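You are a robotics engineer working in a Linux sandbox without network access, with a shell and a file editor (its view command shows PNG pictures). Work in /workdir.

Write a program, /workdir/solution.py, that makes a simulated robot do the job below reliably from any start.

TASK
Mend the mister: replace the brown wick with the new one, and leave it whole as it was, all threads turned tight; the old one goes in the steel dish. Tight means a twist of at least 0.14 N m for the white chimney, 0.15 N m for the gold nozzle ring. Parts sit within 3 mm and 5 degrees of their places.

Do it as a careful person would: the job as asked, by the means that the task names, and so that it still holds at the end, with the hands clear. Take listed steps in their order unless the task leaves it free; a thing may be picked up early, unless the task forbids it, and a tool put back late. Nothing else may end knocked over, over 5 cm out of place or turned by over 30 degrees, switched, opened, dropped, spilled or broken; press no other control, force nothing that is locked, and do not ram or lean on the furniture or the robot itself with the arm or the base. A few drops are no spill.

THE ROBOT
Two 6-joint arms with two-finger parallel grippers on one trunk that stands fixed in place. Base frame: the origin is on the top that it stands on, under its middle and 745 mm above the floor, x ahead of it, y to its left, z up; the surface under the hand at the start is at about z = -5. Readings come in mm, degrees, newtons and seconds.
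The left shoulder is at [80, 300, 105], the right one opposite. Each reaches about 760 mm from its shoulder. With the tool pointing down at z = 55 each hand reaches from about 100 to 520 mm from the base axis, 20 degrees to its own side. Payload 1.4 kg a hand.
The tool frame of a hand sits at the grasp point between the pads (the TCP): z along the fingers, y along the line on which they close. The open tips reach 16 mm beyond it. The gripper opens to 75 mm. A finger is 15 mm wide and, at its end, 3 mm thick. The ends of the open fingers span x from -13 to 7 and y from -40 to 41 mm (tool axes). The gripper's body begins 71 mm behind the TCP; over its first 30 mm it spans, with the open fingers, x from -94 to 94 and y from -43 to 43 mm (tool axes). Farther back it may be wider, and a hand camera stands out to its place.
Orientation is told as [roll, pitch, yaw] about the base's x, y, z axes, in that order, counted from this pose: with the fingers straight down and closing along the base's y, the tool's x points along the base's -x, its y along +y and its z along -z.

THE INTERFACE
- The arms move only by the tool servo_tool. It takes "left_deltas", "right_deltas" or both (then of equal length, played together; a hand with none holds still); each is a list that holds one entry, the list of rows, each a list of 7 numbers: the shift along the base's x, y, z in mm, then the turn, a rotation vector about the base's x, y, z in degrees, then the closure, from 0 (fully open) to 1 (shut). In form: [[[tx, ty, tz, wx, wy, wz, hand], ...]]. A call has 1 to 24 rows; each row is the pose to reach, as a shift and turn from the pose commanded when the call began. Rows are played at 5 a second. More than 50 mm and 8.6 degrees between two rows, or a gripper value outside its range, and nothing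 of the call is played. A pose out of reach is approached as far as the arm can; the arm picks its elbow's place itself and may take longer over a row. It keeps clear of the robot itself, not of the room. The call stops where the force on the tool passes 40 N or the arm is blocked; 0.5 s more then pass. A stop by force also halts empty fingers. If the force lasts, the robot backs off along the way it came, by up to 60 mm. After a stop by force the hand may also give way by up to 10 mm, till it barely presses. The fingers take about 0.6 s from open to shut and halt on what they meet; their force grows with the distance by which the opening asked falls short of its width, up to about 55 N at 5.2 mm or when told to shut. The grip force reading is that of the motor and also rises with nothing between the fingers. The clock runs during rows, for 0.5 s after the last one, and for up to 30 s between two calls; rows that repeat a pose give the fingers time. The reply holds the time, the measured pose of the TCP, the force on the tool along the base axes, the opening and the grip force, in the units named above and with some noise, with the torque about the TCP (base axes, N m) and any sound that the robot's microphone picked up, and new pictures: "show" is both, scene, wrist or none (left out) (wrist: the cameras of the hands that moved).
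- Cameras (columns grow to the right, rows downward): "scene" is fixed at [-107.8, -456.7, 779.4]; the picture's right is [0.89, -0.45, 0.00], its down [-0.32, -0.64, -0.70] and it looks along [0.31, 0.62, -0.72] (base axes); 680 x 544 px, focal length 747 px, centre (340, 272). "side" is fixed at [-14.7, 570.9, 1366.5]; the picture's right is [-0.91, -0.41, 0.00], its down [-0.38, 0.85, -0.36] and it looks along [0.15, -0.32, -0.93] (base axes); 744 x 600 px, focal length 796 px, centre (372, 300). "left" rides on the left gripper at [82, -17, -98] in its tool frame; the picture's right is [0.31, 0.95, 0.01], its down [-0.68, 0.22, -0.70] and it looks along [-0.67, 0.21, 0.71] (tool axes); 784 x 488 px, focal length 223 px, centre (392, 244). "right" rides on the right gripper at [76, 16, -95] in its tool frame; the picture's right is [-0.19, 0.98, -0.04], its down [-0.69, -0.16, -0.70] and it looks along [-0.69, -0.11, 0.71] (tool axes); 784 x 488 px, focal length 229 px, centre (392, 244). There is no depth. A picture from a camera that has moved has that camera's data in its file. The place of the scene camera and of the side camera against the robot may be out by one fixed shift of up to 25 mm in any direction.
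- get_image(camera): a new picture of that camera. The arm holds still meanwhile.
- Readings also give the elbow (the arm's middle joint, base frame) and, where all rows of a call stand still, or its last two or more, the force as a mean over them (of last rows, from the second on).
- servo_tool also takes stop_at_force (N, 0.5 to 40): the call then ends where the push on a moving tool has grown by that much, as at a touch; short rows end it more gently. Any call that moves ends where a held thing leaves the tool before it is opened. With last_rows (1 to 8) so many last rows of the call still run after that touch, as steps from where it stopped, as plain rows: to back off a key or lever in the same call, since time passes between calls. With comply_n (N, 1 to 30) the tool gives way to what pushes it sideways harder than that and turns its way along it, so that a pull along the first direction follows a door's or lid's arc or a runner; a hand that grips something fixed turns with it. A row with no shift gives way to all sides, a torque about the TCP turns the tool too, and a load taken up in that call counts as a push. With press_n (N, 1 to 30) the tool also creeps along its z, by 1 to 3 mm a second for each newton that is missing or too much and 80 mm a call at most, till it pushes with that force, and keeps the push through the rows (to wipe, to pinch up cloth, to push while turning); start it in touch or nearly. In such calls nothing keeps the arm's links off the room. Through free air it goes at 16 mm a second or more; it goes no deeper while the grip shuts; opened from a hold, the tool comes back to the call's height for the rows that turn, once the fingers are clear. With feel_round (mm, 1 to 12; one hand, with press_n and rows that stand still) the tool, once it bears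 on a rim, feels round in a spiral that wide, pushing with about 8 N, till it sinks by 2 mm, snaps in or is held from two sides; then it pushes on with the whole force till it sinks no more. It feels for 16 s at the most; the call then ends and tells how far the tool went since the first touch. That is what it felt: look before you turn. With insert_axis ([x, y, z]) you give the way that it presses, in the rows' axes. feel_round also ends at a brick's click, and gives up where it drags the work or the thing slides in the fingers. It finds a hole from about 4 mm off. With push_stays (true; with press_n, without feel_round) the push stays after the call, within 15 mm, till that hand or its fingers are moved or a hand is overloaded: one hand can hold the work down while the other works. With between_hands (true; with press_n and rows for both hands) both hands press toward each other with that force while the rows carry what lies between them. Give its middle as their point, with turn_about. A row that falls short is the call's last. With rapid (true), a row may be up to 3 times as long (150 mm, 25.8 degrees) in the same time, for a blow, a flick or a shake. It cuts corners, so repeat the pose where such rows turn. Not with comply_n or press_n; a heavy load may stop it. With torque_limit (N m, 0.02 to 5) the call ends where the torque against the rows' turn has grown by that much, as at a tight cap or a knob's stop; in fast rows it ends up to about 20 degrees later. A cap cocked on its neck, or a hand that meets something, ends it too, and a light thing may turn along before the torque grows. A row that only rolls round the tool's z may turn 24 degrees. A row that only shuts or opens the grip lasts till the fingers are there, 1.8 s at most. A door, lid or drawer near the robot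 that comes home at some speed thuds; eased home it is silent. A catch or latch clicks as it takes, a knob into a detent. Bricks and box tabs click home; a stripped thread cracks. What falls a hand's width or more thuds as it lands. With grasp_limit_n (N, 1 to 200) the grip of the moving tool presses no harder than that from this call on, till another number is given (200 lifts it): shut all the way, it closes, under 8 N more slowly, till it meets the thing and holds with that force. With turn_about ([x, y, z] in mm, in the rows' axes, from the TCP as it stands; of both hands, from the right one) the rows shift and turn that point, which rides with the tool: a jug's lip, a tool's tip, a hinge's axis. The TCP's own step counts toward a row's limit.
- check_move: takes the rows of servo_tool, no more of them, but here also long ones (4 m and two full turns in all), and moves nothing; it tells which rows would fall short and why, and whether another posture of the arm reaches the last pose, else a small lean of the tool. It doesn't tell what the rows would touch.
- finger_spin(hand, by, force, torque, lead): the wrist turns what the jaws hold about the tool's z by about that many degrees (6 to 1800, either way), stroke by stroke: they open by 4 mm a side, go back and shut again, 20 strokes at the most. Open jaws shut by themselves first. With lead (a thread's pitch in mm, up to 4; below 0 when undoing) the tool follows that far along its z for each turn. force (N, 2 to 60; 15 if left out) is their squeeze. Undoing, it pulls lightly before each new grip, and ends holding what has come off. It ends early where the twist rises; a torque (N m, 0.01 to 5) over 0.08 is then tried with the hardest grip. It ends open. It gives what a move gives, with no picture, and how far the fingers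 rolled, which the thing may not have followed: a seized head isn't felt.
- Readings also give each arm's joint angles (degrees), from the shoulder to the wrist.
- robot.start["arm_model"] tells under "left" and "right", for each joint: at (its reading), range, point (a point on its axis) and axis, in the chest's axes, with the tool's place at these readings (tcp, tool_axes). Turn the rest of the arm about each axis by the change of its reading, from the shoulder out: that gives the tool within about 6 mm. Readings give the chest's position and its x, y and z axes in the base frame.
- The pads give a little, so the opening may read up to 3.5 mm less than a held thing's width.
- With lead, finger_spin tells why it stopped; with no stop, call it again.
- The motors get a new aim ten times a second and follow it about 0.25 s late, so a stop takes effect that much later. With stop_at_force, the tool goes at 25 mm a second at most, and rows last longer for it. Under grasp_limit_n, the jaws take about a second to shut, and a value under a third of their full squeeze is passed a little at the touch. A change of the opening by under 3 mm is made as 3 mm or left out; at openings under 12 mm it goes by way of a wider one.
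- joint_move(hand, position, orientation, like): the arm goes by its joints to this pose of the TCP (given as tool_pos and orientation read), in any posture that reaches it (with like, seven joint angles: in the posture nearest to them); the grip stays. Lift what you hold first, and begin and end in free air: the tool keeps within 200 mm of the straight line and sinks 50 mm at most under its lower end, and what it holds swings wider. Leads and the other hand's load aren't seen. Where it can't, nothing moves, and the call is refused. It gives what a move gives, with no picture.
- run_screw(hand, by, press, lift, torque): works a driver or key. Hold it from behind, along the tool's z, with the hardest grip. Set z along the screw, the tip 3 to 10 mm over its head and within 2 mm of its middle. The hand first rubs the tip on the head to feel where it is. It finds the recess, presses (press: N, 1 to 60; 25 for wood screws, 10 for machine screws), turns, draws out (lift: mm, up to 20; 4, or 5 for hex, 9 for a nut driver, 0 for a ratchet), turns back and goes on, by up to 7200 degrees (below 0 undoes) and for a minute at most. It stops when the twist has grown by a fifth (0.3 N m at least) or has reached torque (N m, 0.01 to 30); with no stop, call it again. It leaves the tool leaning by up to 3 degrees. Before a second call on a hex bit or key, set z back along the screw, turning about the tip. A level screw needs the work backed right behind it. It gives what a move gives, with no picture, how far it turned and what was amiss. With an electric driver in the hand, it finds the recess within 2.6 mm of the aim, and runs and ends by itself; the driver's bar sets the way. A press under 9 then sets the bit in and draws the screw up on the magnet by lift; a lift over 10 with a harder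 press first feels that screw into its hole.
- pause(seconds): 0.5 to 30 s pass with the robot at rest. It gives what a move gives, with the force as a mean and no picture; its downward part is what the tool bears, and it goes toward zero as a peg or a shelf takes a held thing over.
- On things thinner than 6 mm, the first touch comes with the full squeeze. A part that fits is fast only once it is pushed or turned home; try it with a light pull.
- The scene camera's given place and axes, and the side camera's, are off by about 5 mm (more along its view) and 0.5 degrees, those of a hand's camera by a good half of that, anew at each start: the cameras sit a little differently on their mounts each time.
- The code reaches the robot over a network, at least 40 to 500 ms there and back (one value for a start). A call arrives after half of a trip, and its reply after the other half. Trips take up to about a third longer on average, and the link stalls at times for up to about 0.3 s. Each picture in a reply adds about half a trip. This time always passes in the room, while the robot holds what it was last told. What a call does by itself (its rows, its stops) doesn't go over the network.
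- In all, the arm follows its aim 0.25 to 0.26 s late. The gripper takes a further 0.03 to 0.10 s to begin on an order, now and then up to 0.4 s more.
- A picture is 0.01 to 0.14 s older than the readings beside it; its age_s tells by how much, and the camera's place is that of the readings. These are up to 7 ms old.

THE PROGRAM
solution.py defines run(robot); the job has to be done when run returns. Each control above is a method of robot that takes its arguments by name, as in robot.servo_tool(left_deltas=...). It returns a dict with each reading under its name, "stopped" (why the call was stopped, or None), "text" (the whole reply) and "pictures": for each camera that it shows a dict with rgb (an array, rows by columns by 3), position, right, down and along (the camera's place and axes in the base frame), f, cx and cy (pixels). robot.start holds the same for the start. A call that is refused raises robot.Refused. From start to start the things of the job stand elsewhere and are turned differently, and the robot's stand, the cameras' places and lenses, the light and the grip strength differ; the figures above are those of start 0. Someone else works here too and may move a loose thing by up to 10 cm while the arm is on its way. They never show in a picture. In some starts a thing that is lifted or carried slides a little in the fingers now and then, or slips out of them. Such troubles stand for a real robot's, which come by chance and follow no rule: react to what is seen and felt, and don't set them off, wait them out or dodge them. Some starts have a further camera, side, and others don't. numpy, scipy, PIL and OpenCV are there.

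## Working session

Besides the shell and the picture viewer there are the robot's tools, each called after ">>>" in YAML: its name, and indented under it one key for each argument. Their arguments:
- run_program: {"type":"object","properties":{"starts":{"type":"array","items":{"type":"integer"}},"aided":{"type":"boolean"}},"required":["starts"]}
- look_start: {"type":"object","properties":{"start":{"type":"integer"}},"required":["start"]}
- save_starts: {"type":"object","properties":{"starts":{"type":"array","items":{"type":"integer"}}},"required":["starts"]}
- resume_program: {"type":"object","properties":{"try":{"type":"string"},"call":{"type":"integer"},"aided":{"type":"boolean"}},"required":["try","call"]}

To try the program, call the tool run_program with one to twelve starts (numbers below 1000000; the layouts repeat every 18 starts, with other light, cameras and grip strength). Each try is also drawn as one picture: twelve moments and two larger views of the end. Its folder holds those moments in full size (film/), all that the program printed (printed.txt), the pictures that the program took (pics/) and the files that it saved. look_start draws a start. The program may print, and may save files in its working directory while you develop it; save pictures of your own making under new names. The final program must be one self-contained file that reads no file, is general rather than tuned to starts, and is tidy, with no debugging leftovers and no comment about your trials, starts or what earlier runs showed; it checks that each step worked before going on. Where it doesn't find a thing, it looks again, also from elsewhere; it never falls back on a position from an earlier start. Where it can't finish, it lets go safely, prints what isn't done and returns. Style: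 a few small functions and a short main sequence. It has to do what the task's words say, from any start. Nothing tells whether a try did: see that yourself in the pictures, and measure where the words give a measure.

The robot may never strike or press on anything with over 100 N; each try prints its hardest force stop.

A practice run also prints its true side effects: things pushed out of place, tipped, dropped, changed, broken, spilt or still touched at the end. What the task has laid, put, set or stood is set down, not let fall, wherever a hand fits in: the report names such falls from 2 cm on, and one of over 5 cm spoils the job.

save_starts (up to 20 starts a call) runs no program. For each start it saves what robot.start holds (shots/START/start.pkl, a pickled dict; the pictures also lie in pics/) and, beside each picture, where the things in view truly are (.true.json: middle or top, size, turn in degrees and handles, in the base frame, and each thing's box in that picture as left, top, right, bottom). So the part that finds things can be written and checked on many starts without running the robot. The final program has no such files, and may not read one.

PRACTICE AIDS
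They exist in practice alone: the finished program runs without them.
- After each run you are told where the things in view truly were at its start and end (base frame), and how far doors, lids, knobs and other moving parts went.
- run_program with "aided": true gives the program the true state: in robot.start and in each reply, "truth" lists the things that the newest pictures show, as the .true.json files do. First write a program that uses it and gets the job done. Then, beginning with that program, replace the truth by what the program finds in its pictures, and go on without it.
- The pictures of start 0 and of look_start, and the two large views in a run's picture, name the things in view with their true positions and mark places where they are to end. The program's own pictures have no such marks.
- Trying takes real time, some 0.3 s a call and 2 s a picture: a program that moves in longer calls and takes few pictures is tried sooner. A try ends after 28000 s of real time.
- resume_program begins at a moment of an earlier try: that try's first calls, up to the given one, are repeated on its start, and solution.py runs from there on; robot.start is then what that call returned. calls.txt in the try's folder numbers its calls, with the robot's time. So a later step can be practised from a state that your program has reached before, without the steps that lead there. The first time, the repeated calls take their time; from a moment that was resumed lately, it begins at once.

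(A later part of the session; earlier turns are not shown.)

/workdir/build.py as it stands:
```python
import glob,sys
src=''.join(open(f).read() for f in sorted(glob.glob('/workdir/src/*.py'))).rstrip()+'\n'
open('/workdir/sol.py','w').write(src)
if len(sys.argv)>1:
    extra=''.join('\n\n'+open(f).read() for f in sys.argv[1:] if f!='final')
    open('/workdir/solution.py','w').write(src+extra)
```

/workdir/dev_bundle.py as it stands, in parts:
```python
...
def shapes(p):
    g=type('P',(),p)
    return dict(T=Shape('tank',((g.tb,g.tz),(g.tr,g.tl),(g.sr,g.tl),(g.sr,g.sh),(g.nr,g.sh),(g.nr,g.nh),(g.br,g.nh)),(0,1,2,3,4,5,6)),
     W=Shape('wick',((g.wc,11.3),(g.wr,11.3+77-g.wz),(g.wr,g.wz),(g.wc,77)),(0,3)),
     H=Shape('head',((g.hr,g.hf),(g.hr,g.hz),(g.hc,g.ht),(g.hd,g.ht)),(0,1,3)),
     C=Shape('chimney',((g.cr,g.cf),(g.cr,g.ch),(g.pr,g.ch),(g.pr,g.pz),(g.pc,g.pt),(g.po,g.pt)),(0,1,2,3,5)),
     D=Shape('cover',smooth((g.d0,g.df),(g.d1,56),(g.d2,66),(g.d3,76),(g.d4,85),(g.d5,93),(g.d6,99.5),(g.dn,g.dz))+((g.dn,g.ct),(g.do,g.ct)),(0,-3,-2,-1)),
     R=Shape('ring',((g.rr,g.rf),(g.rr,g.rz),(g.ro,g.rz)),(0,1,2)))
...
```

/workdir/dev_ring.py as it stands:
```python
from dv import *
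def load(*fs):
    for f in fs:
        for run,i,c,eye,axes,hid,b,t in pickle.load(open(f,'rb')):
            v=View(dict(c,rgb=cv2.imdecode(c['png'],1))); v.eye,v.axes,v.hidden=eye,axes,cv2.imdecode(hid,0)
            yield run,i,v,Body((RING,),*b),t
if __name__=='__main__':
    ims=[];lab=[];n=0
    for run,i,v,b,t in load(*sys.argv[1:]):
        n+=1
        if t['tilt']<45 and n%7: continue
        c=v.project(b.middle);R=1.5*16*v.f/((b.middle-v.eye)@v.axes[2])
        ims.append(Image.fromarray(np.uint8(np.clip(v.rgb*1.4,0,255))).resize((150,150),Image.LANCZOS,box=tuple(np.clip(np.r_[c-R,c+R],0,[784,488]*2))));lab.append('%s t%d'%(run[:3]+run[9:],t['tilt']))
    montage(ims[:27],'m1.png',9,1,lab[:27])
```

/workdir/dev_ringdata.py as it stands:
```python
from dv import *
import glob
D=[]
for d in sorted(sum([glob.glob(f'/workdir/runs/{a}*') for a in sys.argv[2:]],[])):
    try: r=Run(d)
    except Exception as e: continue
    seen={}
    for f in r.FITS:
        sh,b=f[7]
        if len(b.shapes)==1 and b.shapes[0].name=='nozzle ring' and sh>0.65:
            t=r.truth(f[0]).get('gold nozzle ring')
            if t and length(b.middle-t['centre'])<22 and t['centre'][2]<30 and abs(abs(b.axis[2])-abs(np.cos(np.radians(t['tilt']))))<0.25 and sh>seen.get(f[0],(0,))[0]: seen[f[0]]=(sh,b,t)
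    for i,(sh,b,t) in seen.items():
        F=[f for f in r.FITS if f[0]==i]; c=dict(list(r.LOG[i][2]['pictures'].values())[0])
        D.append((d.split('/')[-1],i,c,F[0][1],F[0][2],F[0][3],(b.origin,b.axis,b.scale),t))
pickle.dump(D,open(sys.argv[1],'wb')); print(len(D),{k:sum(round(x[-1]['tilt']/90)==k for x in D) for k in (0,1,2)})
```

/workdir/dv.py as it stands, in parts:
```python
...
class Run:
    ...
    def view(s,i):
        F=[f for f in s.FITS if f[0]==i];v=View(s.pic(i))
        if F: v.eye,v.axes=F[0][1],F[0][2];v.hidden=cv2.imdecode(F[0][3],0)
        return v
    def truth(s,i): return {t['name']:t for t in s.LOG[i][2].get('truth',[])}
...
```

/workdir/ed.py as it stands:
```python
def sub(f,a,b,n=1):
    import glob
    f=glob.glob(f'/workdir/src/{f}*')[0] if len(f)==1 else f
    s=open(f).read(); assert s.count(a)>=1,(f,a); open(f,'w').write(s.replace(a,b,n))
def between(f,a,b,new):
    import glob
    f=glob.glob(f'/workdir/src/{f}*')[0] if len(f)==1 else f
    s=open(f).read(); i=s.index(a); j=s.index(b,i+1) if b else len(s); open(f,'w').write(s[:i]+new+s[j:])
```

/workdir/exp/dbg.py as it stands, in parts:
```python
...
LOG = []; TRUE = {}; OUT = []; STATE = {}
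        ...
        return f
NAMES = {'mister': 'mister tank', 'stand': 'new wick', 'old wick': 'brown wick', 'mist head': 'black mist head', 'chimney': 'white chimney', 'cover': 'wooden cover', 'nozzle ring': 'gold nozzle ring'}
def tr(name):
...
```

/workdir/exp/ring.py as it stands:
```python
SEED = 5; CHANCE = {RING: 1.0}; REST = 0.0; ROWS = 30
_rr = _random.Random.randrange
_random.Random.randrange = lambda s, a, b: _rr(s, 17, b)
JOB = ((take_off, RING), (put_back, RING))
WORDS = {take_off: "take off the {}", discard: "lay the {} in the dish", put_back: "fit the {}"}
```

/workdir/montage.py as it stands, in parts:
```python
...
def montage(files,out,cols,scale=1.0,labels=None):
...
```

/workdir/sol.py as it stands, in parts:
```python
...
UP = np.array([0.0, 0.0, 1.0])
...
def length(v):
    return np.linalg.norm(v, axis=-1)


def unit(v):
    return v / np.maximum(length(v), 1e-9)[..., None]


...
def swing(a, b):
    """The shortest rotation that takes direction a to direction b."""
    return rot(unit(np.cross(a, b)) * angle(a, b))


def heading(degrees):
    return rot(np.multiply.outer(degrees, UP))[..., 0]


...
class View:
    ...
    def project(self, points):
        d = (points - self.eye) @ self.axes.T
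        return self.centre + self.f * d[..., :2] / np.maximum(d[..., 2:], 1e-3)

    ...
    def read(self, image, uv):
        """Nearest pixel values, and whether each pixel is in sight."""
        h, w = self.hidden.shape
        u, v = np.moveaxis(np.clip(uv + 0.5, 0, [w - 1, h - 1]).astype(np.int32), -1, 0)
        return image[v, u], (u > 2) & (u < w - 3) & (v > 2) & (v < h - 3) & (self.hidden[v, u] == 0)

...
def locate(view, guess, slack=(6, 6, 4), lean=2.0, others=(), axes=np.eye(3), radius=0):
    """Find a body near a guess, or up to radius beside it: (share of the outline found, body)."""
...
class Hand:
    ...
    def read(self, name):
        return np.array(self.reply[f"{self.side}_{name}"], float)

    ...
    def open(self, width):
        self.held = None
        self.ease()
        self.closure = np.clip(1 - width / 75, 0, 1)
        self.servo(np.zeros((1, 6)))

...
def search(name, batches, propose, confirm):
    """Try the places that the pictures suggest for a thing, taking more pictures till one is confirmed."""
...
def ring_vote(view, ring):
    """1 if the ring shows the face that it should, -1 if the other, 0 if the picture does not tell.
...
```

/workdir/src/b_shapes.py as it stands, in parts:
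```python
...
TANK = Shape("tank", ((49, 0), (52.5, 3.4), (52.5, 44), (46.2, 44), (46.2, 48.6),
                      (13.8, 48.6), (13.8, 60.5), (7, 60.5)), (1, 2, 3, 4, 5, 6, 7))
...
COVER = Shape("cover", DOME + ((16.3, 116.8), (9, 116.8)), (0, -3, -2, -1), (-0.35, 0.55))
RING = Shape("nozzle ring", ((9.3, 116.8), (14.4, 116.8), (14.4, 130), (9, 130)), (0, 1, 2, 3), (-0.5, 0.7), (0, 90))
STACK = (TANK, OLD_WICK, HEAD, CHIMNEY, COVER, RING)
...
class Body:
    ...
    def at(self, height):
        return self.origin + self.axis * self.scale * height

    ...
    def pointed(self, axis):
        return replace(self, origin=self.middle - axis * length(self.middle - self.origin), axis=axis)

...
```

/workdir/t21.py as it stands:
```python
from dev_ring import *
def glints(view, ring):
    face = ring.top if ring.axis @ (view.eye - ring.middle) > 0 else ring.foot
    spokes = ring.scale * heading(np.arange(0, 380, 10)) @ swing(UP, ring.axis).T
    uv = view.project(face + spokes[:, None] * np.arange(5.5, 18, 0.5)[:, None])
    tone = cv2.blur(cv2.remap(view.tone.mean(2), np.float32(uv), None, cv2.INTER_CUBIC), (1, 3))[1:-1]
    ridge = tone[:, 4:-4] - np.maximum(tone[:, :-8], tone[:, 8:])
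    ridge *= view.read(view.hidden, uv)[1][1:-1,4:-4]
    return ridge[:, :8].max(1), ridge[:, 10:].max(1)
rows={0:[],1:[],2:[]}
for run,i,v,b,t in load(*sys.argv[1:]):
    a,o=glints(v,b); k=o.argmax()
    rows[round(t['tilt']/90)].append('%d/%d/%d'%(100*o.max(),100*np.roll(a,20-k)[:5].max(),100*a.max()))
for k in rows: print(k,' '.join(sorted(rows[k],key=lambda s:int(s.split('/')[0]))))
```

```bash
cd /workdir; cat > t22.py <<'E'
import re,sys,glob
for d in sorted(glob.glob(f'runs/{sys.argv[1]}*')):
    out=[];last=''
    for l in open(d+'/dbg.txt'):
        w=l.split()
        if len(w)<3: continue
        if w[2]=='ring_vote': out.append({'1':'+','-1':'-','0':'.'}[w[3]])
        if w[2]=='orient_ring': out.append(' %s/T%s '%tuple((re.findall(r'\] (t\d+)',l)+['?'])[:2]))
        if w[2]=='FORCED': out.append(' DROP ')
        if w[2]=='reach_for' and out: out.append('g%s '%re.search(r'tilt (\d+)',l)[1])
        if w[2]=='clasp' and w[3]=='False': out.append('miss ')
        if w[2]=='aim': out.append('A')
        if w[2]=='call_in': out.append(' other ')
        if w[2]=='lay_handy': out.append(' lay | ')
        if w[2]=='fit_held': last=(re.findall(r'\] (t\d+)',l)+['?'])[0]
        if w[2]=='screw_down': out.append(' screw %s %s '%(w[3],last))
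        if 'Failed:' in l or 'Error' in l: out.append(l[:80])
    print(d[5:],''.join(out))
E
python3 t22.py 050
```

```text
050_start1 ++ t180/Tt0 g145 A lay | +....+ t90/Tt90 g55 AAAAAg0  screw True t166 
050_start2 .+.+ t180/Tt0 g155 A lay | +......+ t180/Tt0 g145 A lay | +.+ t180/Tt0 g145 A lay | .+..+ t180/Tt0 g145 A lay | ......-..- t90/Tt90 g55 AAAAg0  screw True t178 
050_start4 ........+. t180/Tt0 g145 A lay | ..+....... t90/Tt90 g55 AAAAAAA lay | .......... t90/Tt90 g90 AA lay | ......... t0/Tt0 g0 A screw True t2 
050_start5 ....+..... t180/Tt0 g145 A lay | ........+. t180/Tt0 g145 A lay | .......... t82/Tt90 g55 Ag0  screw True t1 
050_start8 .+.+ t180/Tt0 g145 A lay | ...-..- t90/Tt90 g55 AAAAAg0  screw True t177 
050_start9 +....+ t180/Tt0 g155 A lay | ..++ t180/Tt0 g145 A lay | ..++ t90/Tt90 g55 Ag0  screw True t180 
```

```bash
cd /workdir && for s in 4 8 1; do echo == $s; awk '/tilt 55/{p=1} p' runs/050_start$s/dbg.txt | grep "fit_held\|fit_thing mister\|lower\|aim" | sed -n 2,13p | sed 's/  */ /g; s/nozzle ring//' | cut -d' ' -f4- | cut -c1-150; done
```

```text
== 4
aim 0.0 [0. 0. 0.]
fit_held  [0.86, 0.87] tool [-3.3 0.7 9.2] ax [47.2 0.4] world [136.4 -47.5 160.3] T[142. -47. 156.] t178 y122.0
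fit_thing mister r0 0.83 moved 3.9 at [131.4 -48.7 32.6] T[140. -49. 30.] t0 y-86.0
fit_held  [0.86, 0.85] tool [-3.6 0.7 9.5] ax [47.2 0.8] world [131. -48.2 152.9] T[136. -48. 149.] t178 y122.0
fit_thing mister r0 0.79 moved 1.3 at [131.4 -49.1 33.9] T[140. -49. 30.] t0 y-86.0
lower 10.0(0.3)+0 8.7(1.0)-0 8.0(0.4)+4 7.8(0.6)+4 7.8(0.5)+4 7.3(0.2)+7 7.5(0.3)+4
aim -0.0 [0. 0. 0.]
fit_held  [0.87, 0.9] tool [-4. 0.7 10. ] ax [47.1 1.2] world [130.7 -51. 160.6] T[135. -51. 157.] t177 y122.0
fit_thing mister r0 0.75 moved 1.1 at [132.3 -49.7 34.2] T[139. -49. 30.] t0 y-86.0
fit_held  [0.84, 0.89] tool [-4.1 0.8 10. ] ax [47.1 1.2] world [132. -50. 155.6] T[136. -50. 152.] t177 y122.0
fit_thing mister r0 0.78 moved 0.4 at [132.4 -49.6 34.5] T[139. -49. 30.] t0 y-86.0
lower 10.5(0.9)-1 8.9(0.5)+2 6.4(0.4)+2 5.5(0.8)+4 5.4(0.9)+5 5.1(0.8)+6 4.9(0.5)+4 4.1(0.3)+6 0.9(0.8)+0
== 8
aim 0.0 [0. 0. 0.]
fit_held  [0.88, 0.81] tool [-2.5 -0.3 9.8] ax [47.2 -0.5] world [115.9 81.3 155.7] T[115. 83. 152.] t178 y29.0
fit_thing mister r0 0.88 moved 5.8 at [108.5 80.3 29.5] T[112. 81. 28.] t0 y-130.0
fit_held  [0.77, 0.75] tool [-1.7 -0.5 9. ] ax [47.2 -0.8] world [108.5 80.7 147.6] T[105. 82. 143.] t179 y30.0
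fit_thing mister r0 0.84 moved 2.4 at [110.7 79.9 28.6] T[112. 81. 28.] t0 y-130.0
lower 12.1(0.4)+2 12.1(0.2)+1 11.8(1.3)+3 11.4(0.6)+4
aim 4.2 [0. 0. 0.]
fit_held  [0.88, 0.88] tool [-1.9 -0.6 9.1] ax [47.4 -1.1] world [111.1 82.1 149.5] T[108. 83. 145.] t177 y29.0
fit_thing mister r0 0.80 moved 0.9 at [110.5 80. 27.7] T[112. 81. 28.] t0 y-130.0
fit_held  [0.87, 0.87] tool [-1.3 -0.7 8.6] ax [47.5 -1.3] world [111.9 80.3 150.5] T[109. 81. 145.] t178 y29.0
fit_thing mister r0 0.84 moved 0.3 at [110.4 80.1 28. ] T[112. 81. 28.] t0 y-130.0
lower 8.9(0.5)+1 8.7(1.1)+4 8.9(1.2)+3 8.7(1.1)+2 8.4(0.4)+2
== 1
aim 0.0 [0. 0. 0.]
fit_held  [0.82, 0.89] tool [-1.9 0.3 9.6] ax [46.7 0.5] world [298.2 313.4 167.1] T[295. 313. 165.] t179 y16.0
fit_thing mister r0 0.94 moved 3.0 at [298.1 316.7 30.6] T[294. 314. 31.] t0 y-177.0
fit_held  [0.79, 0.8] tool [-1.7 0.1 9.5] ax [46.8 0.7] world [298. 316.8 157. ] T[295. 317. 155.] t180 y17.0
fit_thing mister r0 0.90 moved 0.7 at [298.1 316.1 30.9] T[294. 314. 31.] t0 y-177.0
lower 10.8(0.3)+1 10.6(1.1)+4 10.5(1.2)+4 10.1(0.7)+5 9.7(0.2)+4
aim 1.9 [0. 0. 0.]
fit_held  [0.85, 0.76] tool [-1.8 0.2 9.5] ax [46.8 0.8] world [296. 316.1 163.7] T[292. 316. 161.] t179 y17.0
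fit_thing mister r0 0.89 moved 0.6 at [298.6 315.7 30.8] T[295. 314. 31.] t0 y-177.0
fit_held  [0.86, 0.84] tool [-1.8 0.1 9.6] ax [46.8 1. ] world [298.1 315.5 159.1] T[295. 316. 157.] t180 y17.0
fit_thing mister r0 0.89 moved 0.5 at [298.9 315.4 30.9] T[295. 314. 31.] t0 y-177.0
lower 10.8(1.0)-0 8.5(0.5)+2 7.3(0.5)+4 7.2(0.5)+4 7.0(0.7)+4 6.7(0.7)+6 6.3(0.6)+8 6.7(0.5)+2
```

```bash
cd /workdir && cat > t23.py <<'E'
from dv import *
import glob
for d in sorted(sum([glob.glob(f'/workdir/runs/{a}*') for a in sys.argv[1:]],[])):
    r=Run(d);E={}
    for f in r.FITS:
        i,_,_,_,g,a,k,(sh,b)=f
        if g.shapes[0] is TANK and g.shapes[-1] is COVER and len(a)>2 and a[1]==1.0 and a[2] and a[2][-1].shapes==(RING,) and a[2][-1].origin[2]-g.origin[2]>8 and not k.get('radius'):
            T=r.truth(i);ring=a[2][-1]
            if 'gold nozzle ring' not in T or 'wooden cover' not in T: continue
            rel=np.subtract(T['gold nozzle ring']['centre'],T['wooden cover']['centre'])[:2];v=r.view(i)
            key='slant' if unit(v.eye-ring.middle)[2]>0.9 else 'plain'
            if len(E.get(key,[]))>7: continue
            e=[length((ring.middle-x.at(h))[:2]-rel) for x,h in ((b,43.8),(b,116.8),(locate(v,g,a[0],2.5,a[2])[1],116.8))]
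            E.setdefault(key,[]).append(e)
    print(d[14:],*[(k,len(e),np.mean(e,0)) for k,e in E.items()])
E
python3 t23.py 050 044 049_start[1247] | sed 's/array//g'
```

```text
044_start184 ('plain', 2, ([2.33, 1.39, 1.35]))
044_start187 ('plain', 2, ([2.25, 2.25, 2.32]))
044_start188 ('plain', 2, ([3.22, 2.09, 2.04]))
044_start191 ('plain', 2, ([1.81, 1.6 , 1.56]))
049_start1 ('plain', 2, ([1.42, 2.08, 2.08]))
049_start2 ('plain', 2, ([1.16, 1.73, 1.76]))
049_start4 ('plain', 2, ([2.28, 2.21, 2.19]))
049_start7 ('plain', 2, ([0.95, 0.76, 0.78]))
050_start1 ('slant', 8, ([1.8 , 1.38, 1.31]))
050_start2 ('slant', 8, ([1.64, 0.58, 0.99]))
050_start4 ('slant', 8, ([3.16, 3.03, 2.19])) ('plain', 4, ([4.99, 5.  , 4.39]))
050_start5 ('plain', 2, ([3.  , 4.58, 4.81]))
050_start8 ('slant', 8, ([3.93, 3.09, 2.41]))
050_start9 ('slant', 2, ([1.64, 1.08, 2.8 ]))
```

```bash
cd /workdir && python3 build.py exp/dbg.py exp/drop.py exp/ring.py && python3 -c "import solution"
```

```text
(no output)
```

>>> run_program:
  starts: [1,3,6,13,14,15]
  aided: true

```text
start 1: the simulator could not run this start; take another

start 3: the simulator could not run this start; take another

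start 6: the simulator could not run this start; take another

start 13: the simulator could not run this start; take another

start 14: the simulator could not run this start; take another

start 15: the simulator could not run this start; take another
```

```bash
cd /workdir && free -m | head -2 && df -h . | tail -1 && ls runs | tail -4 && ls runs/051* 2>/dev/null | head -8; wc -c solution.py; python3 -c "import solution; print('ok')"
```

```text
               total        used        free      shared  buff/cache   available
Mem:            3984         377        3266          13         593        3606
/dev/vda        252G   12G   71G  14% /
051_start14
051_start15
051_start3
051_start6
runs/051_start1:
pics
printed.txt
solution.py

runs/051_start13:
pics
printed.txt
107018 solution.py
ok
```

>>> run_program:
  starts: [19,21,24]
  aided: true

```text
start 19: the program ran to its end; ended at 945 s after 527 calls; force stops 0; side effects: none; picture: runs/052_start19/film.png
truly, at the start (base frame, mm): mister tank middle [295.0, 314.0, 31.0], turned -177.0 degrees; new wick middle [-22.0, 198.0, 44.0], turned 163.0 degrees; wooden cover middle [295.0, 314.0, 89.0], turned -177.0 degrees; white chimney middle [295.0, 314.0, 97.0], turned -177.0 degrees; gold nozzle ring middle [295.0, 314.0, 138.0], turned -177.0 degrees; mist dish top [574.0, 295.0, 0.0], turned -151.0 degrees; mister leaflet middle [351.0, -59.0, 129.0], turned -151.0 degrees; steel dish middle [574.0, 295.0, 7.0], turned -151.0 degrees
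truly, at the end (base frame, mm): mister tank middle [294.0, 314.0, 31.0], turned -177.0 degrees; new wick middle [-22.0, 198.0, 44.0], turned 163.0 degrees; wooden cover middle [295.0, 313.0, 89.0], turned -178.0 degrees; white chimney middle [294.0, 314.0, 97.0], turned -177.0 degrees; gold nozzle ring middle [294.0, 314.0, 138.0], turned 96.0 degrees; mist dish top [574.0, 295.0, 0.0], turned -151.0 degrees; mister leaflet middle [351.0, -59.0, 129.0], turned -151.0 degrees; steel dish middle [574.0, 295.0, 7.0], turned -151.0 degrees
[' nozzle ring']  527   945 END cpu 197 pics 92

start 21: the program ran to its end; ended at 684 s after 320 calls; force stops 0; side effects: none; picture: runs/052_start21/film.png
truly, at the start (base frame, mm): mister tank middle [202.0, 157.0, 32.0], turned -68.0 degrees; new wick middle [151.0, -194.0, 45.0], turned 158.0 degrees; wooden cover middle [202.0, 157.0, 90.0], turned -68.0 degrees; white chimney middle [202.0, 157.0, 98.0], turned -68.0 degrees; gold nozzle ring middle [202.0, 157.0, 139.0], turned -68.0 degrees; mist dish top [171.0, 442.0, 3.0], turned -81.0 degrees; mister leaflet middle [431.0, 157.0, 131.0], turned -92.0 degrees; steel dish middle [171.0, 442.0, 10.0], turned -81.0 degrees; wick stand middle [170.0, -186.0, 16.0], turned -79.0 degrees
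truly, at the end (base frame, mm): mister tank middle [202.0, 157.0, 32.0], turned -68.0 degrees; new wick middle [151.0, -194.0, 45.0], turned 158.0 degrees; wooden cover middle [202.0, 157.0, 90.0], turned -69.0 degrees; white chimney middle [202.0, 157.0, 98.0], turned -68.0 degrees; gold nozzle ring middle [202.0, 157.0, 139.0], turned -25.0 degrees; mist dish top [171.0, 442.0, 3.0], turned -81.0 degrees; wick stand middle [170.0, -186.0, 16.0], turned -79.0 degrees; mister leaflet middle [431.0, 157.0, 131.0], turned -92.0 degrees; steel dish middle [171.0, 442.0, 10.0], turned -81.0 degrees
[' nozzle ring']  320   684 END cpu 111 pics 55

start 24: the program ran to its end; ended at 532 s after 285 calls; force stops 0; side effects: none; picture: runs/052_start24/film.png
truly, at the start (base frame, mm): mister tank middle [152.0, 42.0, 27.0], turned -130.0 degrees; new wick middle [36.0, -112.0, 39.0], turned -177.0 degrees; wooden cover middle [152.0, 42.0, 81.0], turned -130.0 degrees; white chimney middle [152.0, 42.0, 88.0], turned -130.0 degrees; gold nozzle ring middle [152.0, 42.0, 127.0], turned -130.0 degrees; mist dish top [249.0, 414.0, -2.0], turned -106.0 degrees; steel dish middle [249.0, 414.0, 5.0], turned -106.0 degrees; mister leaflet middle [472.0, 64.0, 127.0], turned -113.0 degrees; wick stand middle [50.0, -127.0, 11.0], turned -86.0 degrees
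truly, at the end (base frame, mm): mister tank middle [152.0, 42.0, 27.0], turned -130.0 degrees; new wick middle [36.0, -112.0, 39.0], turned -177.0 degrees; wooden cover middle [151.0, 42.0, 81.0], turned -130.0 degrees; white chimney middle [152.0, 42.0, 89.0], turned -130.0 degrees; gold nozzle ring middle [152.0, 42.0, 127.0], turned 54.0 degrees; mist dish top [249.0, 414.0, -2.0], turned -106.0 degrees; mister leaflet middle [472.0, 64.0, 127.0], turned -113.0 degrees; steel dish middle [249.0, 414.0, 5.0], turned -106.0 degrees; wick stand middle [50.0, -127.0, 11.0], turned -86.0 degrees
[' nozzle ring']  285   532 END cpu 99 pics 46
```

```bash
cd /workdir; python3 t22.py 052; python3 build.py final && awk 'length>120' solution.py && python3 -m pyflakes solution.py 2>&1 | head -5; diff solution_045.py solution.py | grep -c '^[<>]'
```

```text
052_start19  DROP ...-...... t180/Tt180 g155  lay | -- t180/Tt180 g145 A lay | .-......- t180/Tt180 g145 A lay | .......... t90/Tt90 g90 A lay | .+....+ t90/Tt90 g55 Ag0  screw True t2 
052_start21  DROP -....- t180/Tt180 g155 A lay | ...-+...-+ t0/Tt180 g0 A screw True t178 
052_start24  DROP ....+..... t90/Tt90 g80 Ag0  screw True t1 
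python3.13: No module named pyflakes
69
```

```bash
cd /workdir && python3 dev_ringdata.py ring2.pkl 050 052 && cat > t24.py <<'E'
from dev_ring import *
exec(open('t21.py').read().split('rows=')[0])
ims=[];lab=[];S={0:[],2:[]}
for run,i,v,b,t in load('ring1.pkl','ring2.pkl'):
    c=round(t['tilt']/90)
    if c==1: continue
    a,o=glints(v,b);k=o.argmax();opp=np.max([np.roll(a,18+j) for j in range(-2,3)],0)
    S[c].append((o.max(),opp[k],np.minimum(o,opp).max(),a.max(),np.sqrt(np.maximum(o,0)*np.maximum(opp,0)).max()))
    if c==2 and run.startswith('052') and (o.max()>0.28 and opp[k]<0.4*o.max() or len(S[c])%5==0):
        p=v.project(b.middle);R=1.5*16*v.f/((b.middle-v.eye)@v.axes[2])
        ims.append(Image.fromarray(np.uint8(np.clip(v.rgb*1.4,0,255))).resize((150,150),Image.LANCZOS,box=tuple(np.clip(np.r_[p-R,p+R],0,[784,488]*2))));lab.append('%s %d/%d/%d'%(run[9:],100*o.max(),100*opp[k],100*a.max()))
montage(ims[:18],'m1.png',9,1,lab[:18])
for c in S:
    X=np.array(S[c]);d=X[:,0]>.28;print(c,len(X),'decided',d.sum(),'under',(d&(X[:,1]>.4*X[:,0])).sum())
    for j in (2,3,4): print('  ',j,(100*np.percentile(X[:,j],[10,25,50,75,90,97,100])).round())
E
python3 t24.py
```

```text
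325 {0: 136, 1: 128, 2: 61}
0 201 decided 69 under 0
   2 [ 2.  3.  5.  8. 12. 18. 26.]
   3 [ 5.  6.  8. 14. 19. 28. 39.]
   4 [ 3.  5.  8. 13. 18. 21. 28.]
2 67 decided 20 under 17
   2 [ 3.  4.  9. 27. 47. 55. 62.]
   3 [ 4.  8. 18. 51. 64. 71. 88.]
   4 [ 4.  6. 12. 36. 53. 62. 68.]
```

View /workdir/m1.png

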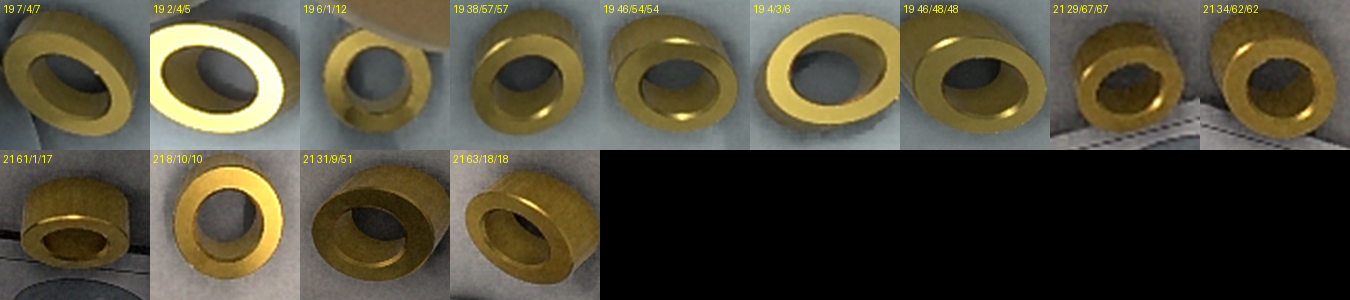

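```bash
cd /workdir && python3 - <<'E'
from ed import sub, between
sub('f','''"""1 if the ring shows the face that it should, -1 if the other, 0 if the picture does not tell.

    Only the underside has a bevel round the hole, which glints across from a glint on the outer edge.
''','''"""Above 0 if the ring shows the face that it should, below 0 if the other.

    Only the underside has a bevel round the hole, which mostly glints across from a glint on the outer edge.
''')
between('f','''    if abs(facing) < 0.3 or outer''','''

def orient_ring''','''    if abs(facing) < 0.3 or not view.read(view.hidden, uv)[1].all():
        return 0
    lit, across = outer.max() > 0.28, np.roll(inner, 20 - outer.argmax())[:5].max()
    underside = inner.max() > 0.48 or (lit and across > max(0.4 * outer.max(), 0.2))
    return np.sign(facing) * (-6 if underside else lit)
''')
sub('f','abs(votes) < 2 and len(used) < 10','abs(votes) < 4 and len(used) < 14')
E
python3 build.py && cat > t25.py <<'E'
from dev_ring import *
E={}
for run,i,v,b,t in load('ring1.pkl','ring2.pkl'):
    c=round(t['tilt']/90);key=(c,run,tuple(np.round(np.array(t['centre'][:2])/30)))
    ref,votes=E.setdefault(key,(b.axis if c==1 else UP*(1-c),[]))
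    if b.axis@ref<0: b=b.pointed(-b.axis)
    votes.append({0:'.',1:'t',-1:'n',6:'T',-6:'N'}[int(ring_vote(v,b))])
for c in (0,1,2): print(c,' '.join(''.join(v[1]) for k,v in E.items() if k[0]==c))
E
python3 t25.py
```

```text
0 tt tt ..t.. ... tt .. tt tt tt ... .. tt tt .. . .. .. .. .. tt tt tt .t .t.tt ...tt .t.tt ..ttt.. .t..t.t .t. ..tt......t.. .ttt.t.. ....t..tt. ...........t... .............. ..t....t.....t. .tt........t.t. .t..t.t.. ..tt....t.. .t...ttt.
1 ... .TT....TT. .N.......N..NN. .....T...T...T. .............. ..N........... ...N...... ..t..nn.. .............. .t..t....t.. .......t.....tt
2 .TTTTT ......T........ ..TTT.. .T.TT...T..T. ..TT..T.TTn .T....TT...Tn..
```

```bash
cd /workdir && python3 build.py exp/dbg.py exp/drop.py exp/ring.py && python3 -c "import solution" && sed -i "s/{'1':'+','-1':'-','0':'.'}/{'1':'+','-1':'-','0':'.','6':'P','-6':'M'}/" t22.py
```

```text
(no output)
```

>>> run_program:
  starts: [21,31,32,33]
  aided: true

```text
start 21: the program ran to its end; ended at 475 s after 224 calls; force stops 0; side effects: none; picture: runs/053_start21/film.png
truly, at the start (base frame, mm): mister tank middle [202.0, 157.0, 32.0], turned -68.0 degrees; new wick middle [151.0, -194.0, 45.0], turned 158.0 degrees; wooden cover middle [202.0, 157.0, 90.0], turned -68.0 degrees; white chimney middle [202.0, 157.0, 98.0], turned -68.0 degrees; gold nozzle ring middle [202.0, 157.0, 139.0], turned -68.0 degrees; mist dish top [171.0, 442.0, 3.0], turned -81.0 degrees; mister leaflet middle [431.0, 157.0, 131.0], turned -92.0 degrees; steel dish middle [171.0, 442.0, 10.0], turned -81.0 degrees; wick stand middle [170.0, -186.0, 16.0], turned -79.0 degrees
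truly, at the end (base frame, mm): 
Stopped: the nozzle ring does not sit. Not done: fit the nozzle ring.
[' nozzle ring']  224   475 END cpu 89 pics 41

start 31: the program ran to its end; ended at 517 s after 271 calls; force stops 0; side effects: none; picture: runs/053_start31/film.png
truly, at the start (base frame, mm): mister tank middle [180.0, 86.0, 27.0], turned -54.0 degrees; new wick middle [145.0, -54.0, 39.0], turned -46.0 degrees; wooden cover middle [180.0, 86.0, 80.0], turned -54.0 degrees; white chimney middle [180.0, 86.0, 88.0], turned -54.0 degrees; gold nozzle ring middle [180.0, 86.0, 125.0], turned -54.0 degrees; mist dish top [144.0, 475.0, 0.0], turned -70.0 degrees; mister leaflet middle [447.0, 242.0, 129.0], turned -99.0 degrees; steel dish middle [144.0, 475.0, 6.0], turned -70.0 degrees; wick stand middle [166.0, -74.0, 12.0], turned -73.0 degrees
truly, at the end (base frame, mm): mister tank middle [179.0, 87.0, 27.0], turned -55.0 degrees; new wick middle [145.0, -54.0, 39.0], turned -46.0 degrees; wooden cover middle [179.0, 87.0, 80.0], turned -55.0 degrees; white chimney middle [179.0, 87.0, 88.0], turned -55.0 degrees; gold nozzle ring middle [179.0, 87.0, 125.0], turned 69.0 degrees; mist dish top [144.0, 475.0, 0.0], turned -70.0 degrees; mister leaflet middle [447.0, 242.0, 129.0], turned -99.0 degrees; wick stand middle [166.0, -74.0, 12.0], turned -73.0 degrees; steel dish middle [144.0, 475.0, 6.0], turned -70.0 degrees
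[' nozzle ring']  271   517 END cpu 86 pics 48

start 32: the program ran to its end; ended at 505 s after 280 calls; force stops 0; side effects: none; picture: runs/053_start32/film.png
truly, at the start (base frame, mm): mister tank middle [220.0, -111.0, 24.0], turned -90.0 degrees; new wick middle [144.0, -484.0, 36.0], turned 102.0 degrees; wooden cover middle [220.0, -111.0, 77.0], turned -90.0 degrees; white chimney middle [220.0, -111.0, 85.0], turned -90.0 degrees; gold nozzle ring middle [220.0, -111.0, 123.0], turned -90.0 degrees; mist dish top [157.0, 130.0, -3.0], turned -78.0 degrees; mister leaflet middle [464.0, -226.0, 126.0], turned -85.0 degrees; wick stand middle [125.0, -478.0, 9.0], turned -74.0 degrees; steel dish middle [157.0, 130.0, 3.0], turned -78.0 degrees
truly, at the end (base frame, mm): mister tank middle [220.0, -111.0, 24.0], turned -91.0 degrees; new wick middle [144.0, -484.0, 36.0], turned 102.0 degrees; wooden cover middle [221.0, -111.0, 77.0], turned -91.0 degrees; white chimney middle [220.0, -111.0, 85.0], turned -91.0 degrees; gold nozzle ring middle [220.0, -111.0, 123.0], turned -12.0 degrees; mist dish top [157.0, 130.0, -3.0], turned -78.0 degrees; mister leaflet middle [464.0, -226.0, 126.0], turned -85.0 degrees; steel dish middle [157.0, 130.0, 3.0], turned -78.0 degrees; wick stand middle [125.0, -478.0, 9.0], turned -74.0 degrees
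[' nozzle ring']  280   505 END cpu 100 pics 49

start 33: the program ran to its end; ended at 676 s after 347 calls; force stops 0; side effects: none; picture: runs/053_start33/film.png
truly, at the start (base frame, mm): mister tank middle [148.0, 77.0, 22.0], turned -60.0 degrees; new wick middle [127.0, -95.0, 34.0], turned 147.0 degrees; wooden cover middle [148.0, 77.0, 75.0], turned -60.0 degrees; white chimney middle [148.0, 77.0, 82.0], turned -60.0 degrees; gold nozzle ring middle [148.0, 77.0, 119.0], turned -60.0 degrees; mist dish top [280.0, 475.0, -6.0], turned -100.0 degrees; mister leaflet middle [526.0, 121.0, 123.0], turned -98.0 degrees; steel dish middle [280.0, 475.0, 1.0], turned -100.0 degrees; wick stand middle [147.0, -110.0, 7.0], turned -76.0 degrees
truly, at the end (base frame, mm): mister tank middle [146.0, 77.0, 22.0], turned -62.0 degrees; new wick middle [127.0, -95.0, 34.0], turned 147.0 degrees; wooden cover middle [145.0, 77.0, 75.0], turned -62.0 degrees; white chimney middle [146.0, 76.0, 82.0], turned -62.0 degrees; gold nozzle ring middle [146.0, 76.0, 119.0], turned 8.0 degrees; mist dish top [280.0, 475.0, -6.0], turned -100.0 degrees; mister leaflet middle [526.0, 121.0, 123.0], turned -98.0 degrees; wick stand middle [147.0, -110.0, 7.0], turned -76.0 degrees; steel dish middle [280.0, 475.0, 1.0], turned -100.0 degrees
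[' nozzle ring']  347   676 END cpu 110 pics 57
```

```bash
cd /workdir && python3 t22.py 053
```

```text
053_start21  DROP ............. t0/Tt138  other  other  other  other <run_path>.Failed: the nozzle ring does not sit

053_start31  DROP ............. t0/Tt180 g0 AA screw True t179 
053_start32  DROP ......+.... t0/Tt168 g0 A screw True t180 
053_start33  DROP .............. t0/Tt176 g0 AAAAA screw True t177 
```

```bash
cd /workdir && python3 dev_ringdata.py ring3.pkl 053 && cat > t26.py <<'E'
from dev_ring import *
ims=[];lab=[];N={}
for run,i,v,b,t in load('ring3.pkl'):
    N[run]=N.get(run,0)+1
    if N[run]%2 or N[run]>18: continue
    p=v.project(b.middle);R=1.5*16*v.f/((b.middle-v.eye)@v.axes[2])
    ims.append(Image.fromarray(np.uint8(np.clip(v.rgb*1.4,0,255))).resize((150,150),Image.LANCZOS,box=tuple(np.clip(np.r_[p-R,p+R],0,[784,488]*2))));lab.append('%s d%d'%(run[9:],length(v.eye-b.middle)))
montage(ims[:27],'m1.png',9,1,lab[:27])
E
python3 t26.py
```

```text
15 {0: 0, 1: 0, 2: 15}
```

View /workdir/m1.png

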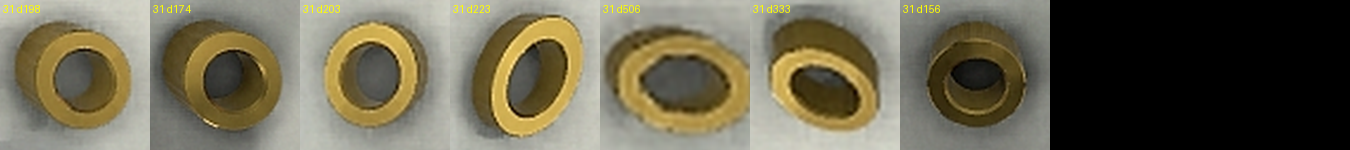

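```bash
cd /workdir && for s in 21 31 32 33; do echo == $s; grep "meet_part\|orient_ring\|SLIP\|sits" runs/053_start$s/dbg.txt | sed 's/  */ /g' | cut -c1-130; grep ring_vote runs/053_start$s/dbg.txt | awk '{printf "%s/%s ", $6,$8}'; echo; done; python3 - <<'E'
from dv import *
ims=[];lab=[]
for s in (32,33,21):
    r=Run(f'053_start{s}');I=[int(l.split()[0]) for l in open(r.dir+'/dbg.txt') if 'ring_vote' in l][:9]
    for i in I:
        v=r.view(i);b=[f for f in r.FITS if f[0]==i][-1][7][1]
        p=v.project(b.middle);R=1.8*16*v.f/((b.middle-v.eye)@v.axes[2])
        ims.append(Image.fromarray(np.uint8(np.clip(v.rgb*1.4,0,255))).resize((150,150),Image.LANCZOS,box=tuple(np.clip(np.r_[p-R,p+R],0,[784,488]*2))));lab.append('%s d%d'%(s,length(v.eye-b.middle)))
montage(ims[:27],'m1.png',9,1,lab[:27])
E
```

```text
== 21
 109 263 find_dropped SLIP nozzle ring at [275.7 222. 112.1]
 120 287 meet_part True [310. 191. 13.] t0 w0 T[315. 176. 14.] t138 y176.0 old
 170 383 orient_ring [311. 181. 11.] t0 w0 T[315. 176. 14.] t138 y176.0 old
0.77/242 0.79/190 0.94/187 0.87/209 0.82/351 0.76/317 0.88/447 0.80/218 0.81/385 0.84/443 0.80/369 0.74/523 0.73/663 
== 31
 110 240 find_dropped SLIP nozzle ring at [231.6 260.6 114.5]
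 121 262 meet_part True [243. 276. 10.] t0 w0 T[261. 272. 3.] t180 y21.0
 170 361 orient_ring [244. 271. 10.] t0 w0 T[261. 272. 3.] t180 y21.0
 269 513 sits nozzle ring True [0.87, 0.83] off [ 0.6 -1.3 1.9] lean 1.4
0.86/183 0.82/156 0.87/174 0.87/243 0.94/203 0.66/298 0.82/361 0.83/224 0.92/154 0.93/507 0.92/518 0.74/334 0.78/465 
== 32
 117 245 find_dropped SLIP nozzle ring at [165.4 -20.6 91.3]
 132 281 meet_part True [242. -33. 2.] t0 w0 T[243. -41. 3.] t168 y-133.0 old
 177 354 orient_ring [241. -31. 5.] t0 w0 T[243. -41. 3.] t168 y-133.0 old
 278 501 sits nozzle ring True [0.86, 0.82] off [-0.1 0.1 1.9] lean 0.6
0.77/170 0.86/201 0.66/206 0.82/259 0.82/207 0.69/322 0.95/169 0.73/253 0.94/530 0.90/472 0.71/305 
== 33
 125 281 find_dropped SLIP nozzle ring at [286.8 42. 50.3]
 139 323 meet_part True [337. 30. 1.] t0 w0 T[323. 25. 1.] t176 y-65.0 old
 184 416 orient_ring [329. 32. 2.] t0 w0 T[323. 25. 1.] t176 y-65.0 old
 345 671 sits nozzle ring True [0.84, 0.85] off [0.9 0.2 1.5] lean 0.7
0.74/148 0.82/169 0.87/149 0.83/179 0.88/186 0.91/174 0.94/197 0.73/283 0.79/185 0.81/211 0.89/229 0.67/179 0.74/147 0.86/372 
```

View /workdir/m1.png

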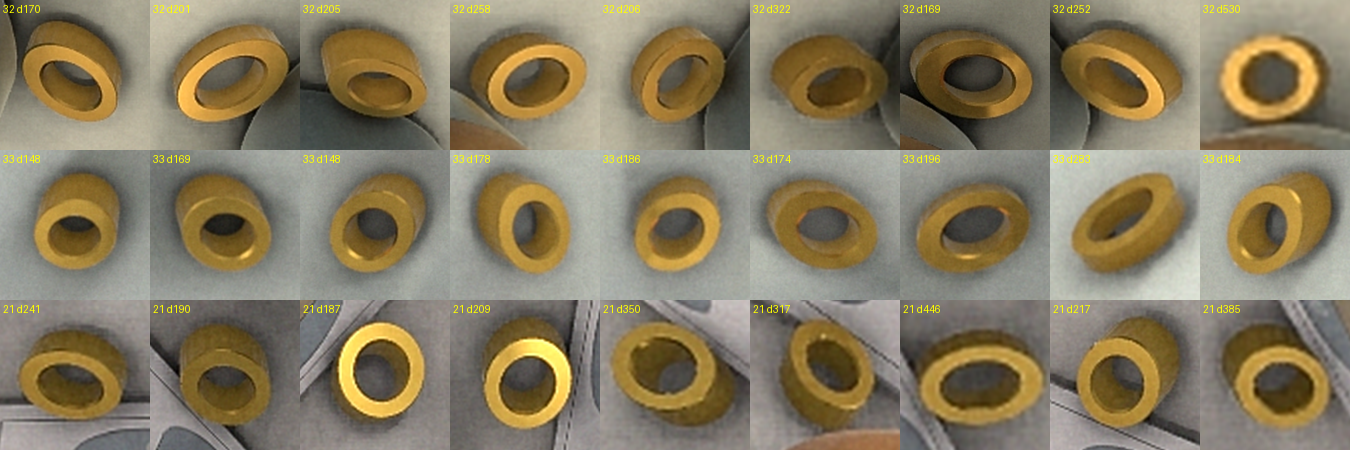

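```bash
cd /workdir && cat > t27.py <<'E'
from dv import *
D=[]
for s in (32,33,21):
    r=Run(f'053_start{s}')
    for i in [int(l.split()[0]) for l in open(r.dir+'/dbg.txt') if 'ring_vote' in l]:
        F=[f for f in r.FITS if f[0]==i];b=F[-1][7][1]
        D.append((f'053_start{s}',i,dict(list(r.LOG[i][2]['pictures'].values())[0]),F[0][1],F[0][2],F[0][3],(b.origin,b.axis,b.scale),dict(tilt=180,centre=[0,0,0])))
pickle.dump(D,open('ring4.pkl','wb'))
from dev_ring import load
P=[]
for run,i,v,b,t in load('ring1.pkl','ring2.pkl','ring3.pkl','ring4.pkl'):
    f=b.axis@unit(v.eye-b.middle)
    uv=v.project((b.top if f>0 else b.foot)+(b.scale*heading(np.arange(0,380,10))@swing(UP,b.axis).T)[:,None]*np.arange(5.5,18,0.5)[:,None])
    if abs(f)>0.3 and v.read(v.hidden,uv)[1].all(): P.append((run,round(t['tilt']/90),tuple(np.round(np.array(t['centre'][:2])/30)),b.axis*np.sign(f),length(v.eye-b.middle),cv2.remap(v.tone,np.float32(uv),None,cv2.INTER_CUBIC)))
pickle.dump(P,open('polar.pkl','wb'))
E
python3 t27.py; cat > t28.py <<'E'
import pickle,numpy as np,cv2,itertools
P=[p for p in pickle.load(open('polar.pkl','rb')) if p[4]<260 and p[1]!=1];y=np.array([p[1]==2 for p in P]);print(len(P),y.sum())
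def feats(T,w,k,a,b):
    t=cv2.blur(np.float32(T@w),(1,3))[1:-1];g=np.zeros_like(t);g[:,k:-k]=t[:,k:-k]-np.maximum(t[:,:-2*k],t[:,2*k:])
    return g[:,a:b].max(1),g[:,14:].max(1)
R=[]
for w,k,(a,b) in itertools.product(([1/3]*3,[1,0,0],[.5,.5,0],[.75,.75,-.5],[1,0,-.5],[.5,.5,-1]),(3,4),((4,12),(6,12),(7,12),(8,12))):
    s=[]
    for p in P:
        i,o=feats(p[5],np.array(w),k,a,b);opp=np.max([np.roll(i,18+j) for j in range(-2,3)],0);s.append((i.max(),opp[o.argmax()],i.max()-.25*o.max(),i.max()/(o.max()+.1)))
    s=np.array(s)
    for j in range(4): R.append(((s[y,j][:,None]>s[~y,j]).mean().round(3),(s[y,j]>np.percentile(s[~y,j],99)).mean().round(2),np.round(w,2),k,a,j,np.percentile(s[~y,j],[50,90,99,100]).round(2),np.percentile(s[y,j],[10,25,50,75]).round(2)))
for r in sorted(R,key=lambda r:-r[0]-r[1]/2)[:7]: print(*r)
E
python3 t28.py
```

```text
273 91
0.918 0.53 [1 0 0] 3 7 2 [-0.01  0.03  0.1   0.29] [0.02 0.03 0.12 0.26]
0.914 0.52 [0.5 0.5 0. ] 3 7 2 [-0.01  0.03  0.11  0.28] [0.02 0.03 0.12 0.26]
0.899 0.55 [ 0.75  0.75 -0.5 ] 3 7 2 [-0.01  0.04  0.07  0.38] [0.01 0.03 0.1  0.22]
0.909 0.52 [1 0 0] 3 7 3 [0.14 0.28 0.55 1.6 ] [0.19 0.26 0.59 1.05]
0.891 0.54 [ 0.5  0.5 -1. ] 3 7 2 [0.01 0.04 0.07 0.2 ] [0.02 0.04 0.08 0.12]
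0.89 0.54 [ 0.75  0.75 -0.5 ] 3 6 2 [-0.    0.04  0.09  0.38] [0.01 0.03 0.1  0.23]
0.886 0.54 [ 0.75  0.75 -0.5 ] 3 4 2 [0.   0.04 0.09 0.38] [0.01 0.03 0.1  0.23]
```

```bash
cd /workdir && cat > t29.py <<'E'
import pickle,numpy as np,cv2
exec(open('t28.py').read().split('R=[]')[0])
P=[p for p in pickle.load(open('polar.pkl','rb')) if p[4]<300]
for w in ([1,0,0],[.75,.75,-.5]):
  E={}
  for run,c,xy,ax,d,T in P:
    i,o=feats(T,np.array(w),3,7,12);s=np.clip(i.max()-.25*o.max()-0.04,-.1,.12)
    ref,v=E.setdefault((c,run,xy if c==1 else 0),(ax,[]));v.append(s*np.sign(ax@ref))
  for c in (0,1,2): print(c,' '.join('%s:%d(%d)'%(k[1][9:],100*sum(v),len(v)) for k,(_,v) in E.items() if k[0]==c and len(v)>3))
E
python3 t29.py
```

```text
273 91
0 40:10(5) 2:-35(4) 4:-25(5) 7:-37(5) 1:-41(7) 2:-212(39) 4:-107(28) 5:-121(29) 8:-28(9) 9:-91(20)
1 1:11(7) 2:40(9) 4:-46(11) 4:7(10) 5:-2(6) 8:29(6) 9:-20(8) 19:18(10) 19:-38(8) 24:-33(10)
2 1:51(6) 19:171(34) 21:157(25) 31:75(11) 32:31(7) 33:66(12) 21:-2(5)
0 40:5(5) 2:-32(4) 4:-30(5) 7:-32(5) 1:-40(7) 2:-168(39) 4:-102(28) 5:-112(29) 8:-17(9) 9:-67(20)
1 1:22(7) 2:41(9) 4:-48(11) 4:11(10) 5:-1(6) 8:30(6) 9:-16(8) 19:13(10) 19:-36(8) 24:-23(10)
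2 1:42(6) 19:173(34) 21:148(25) 31:67(11) 32:30(7) 33:58(12) 21:1(5)
```

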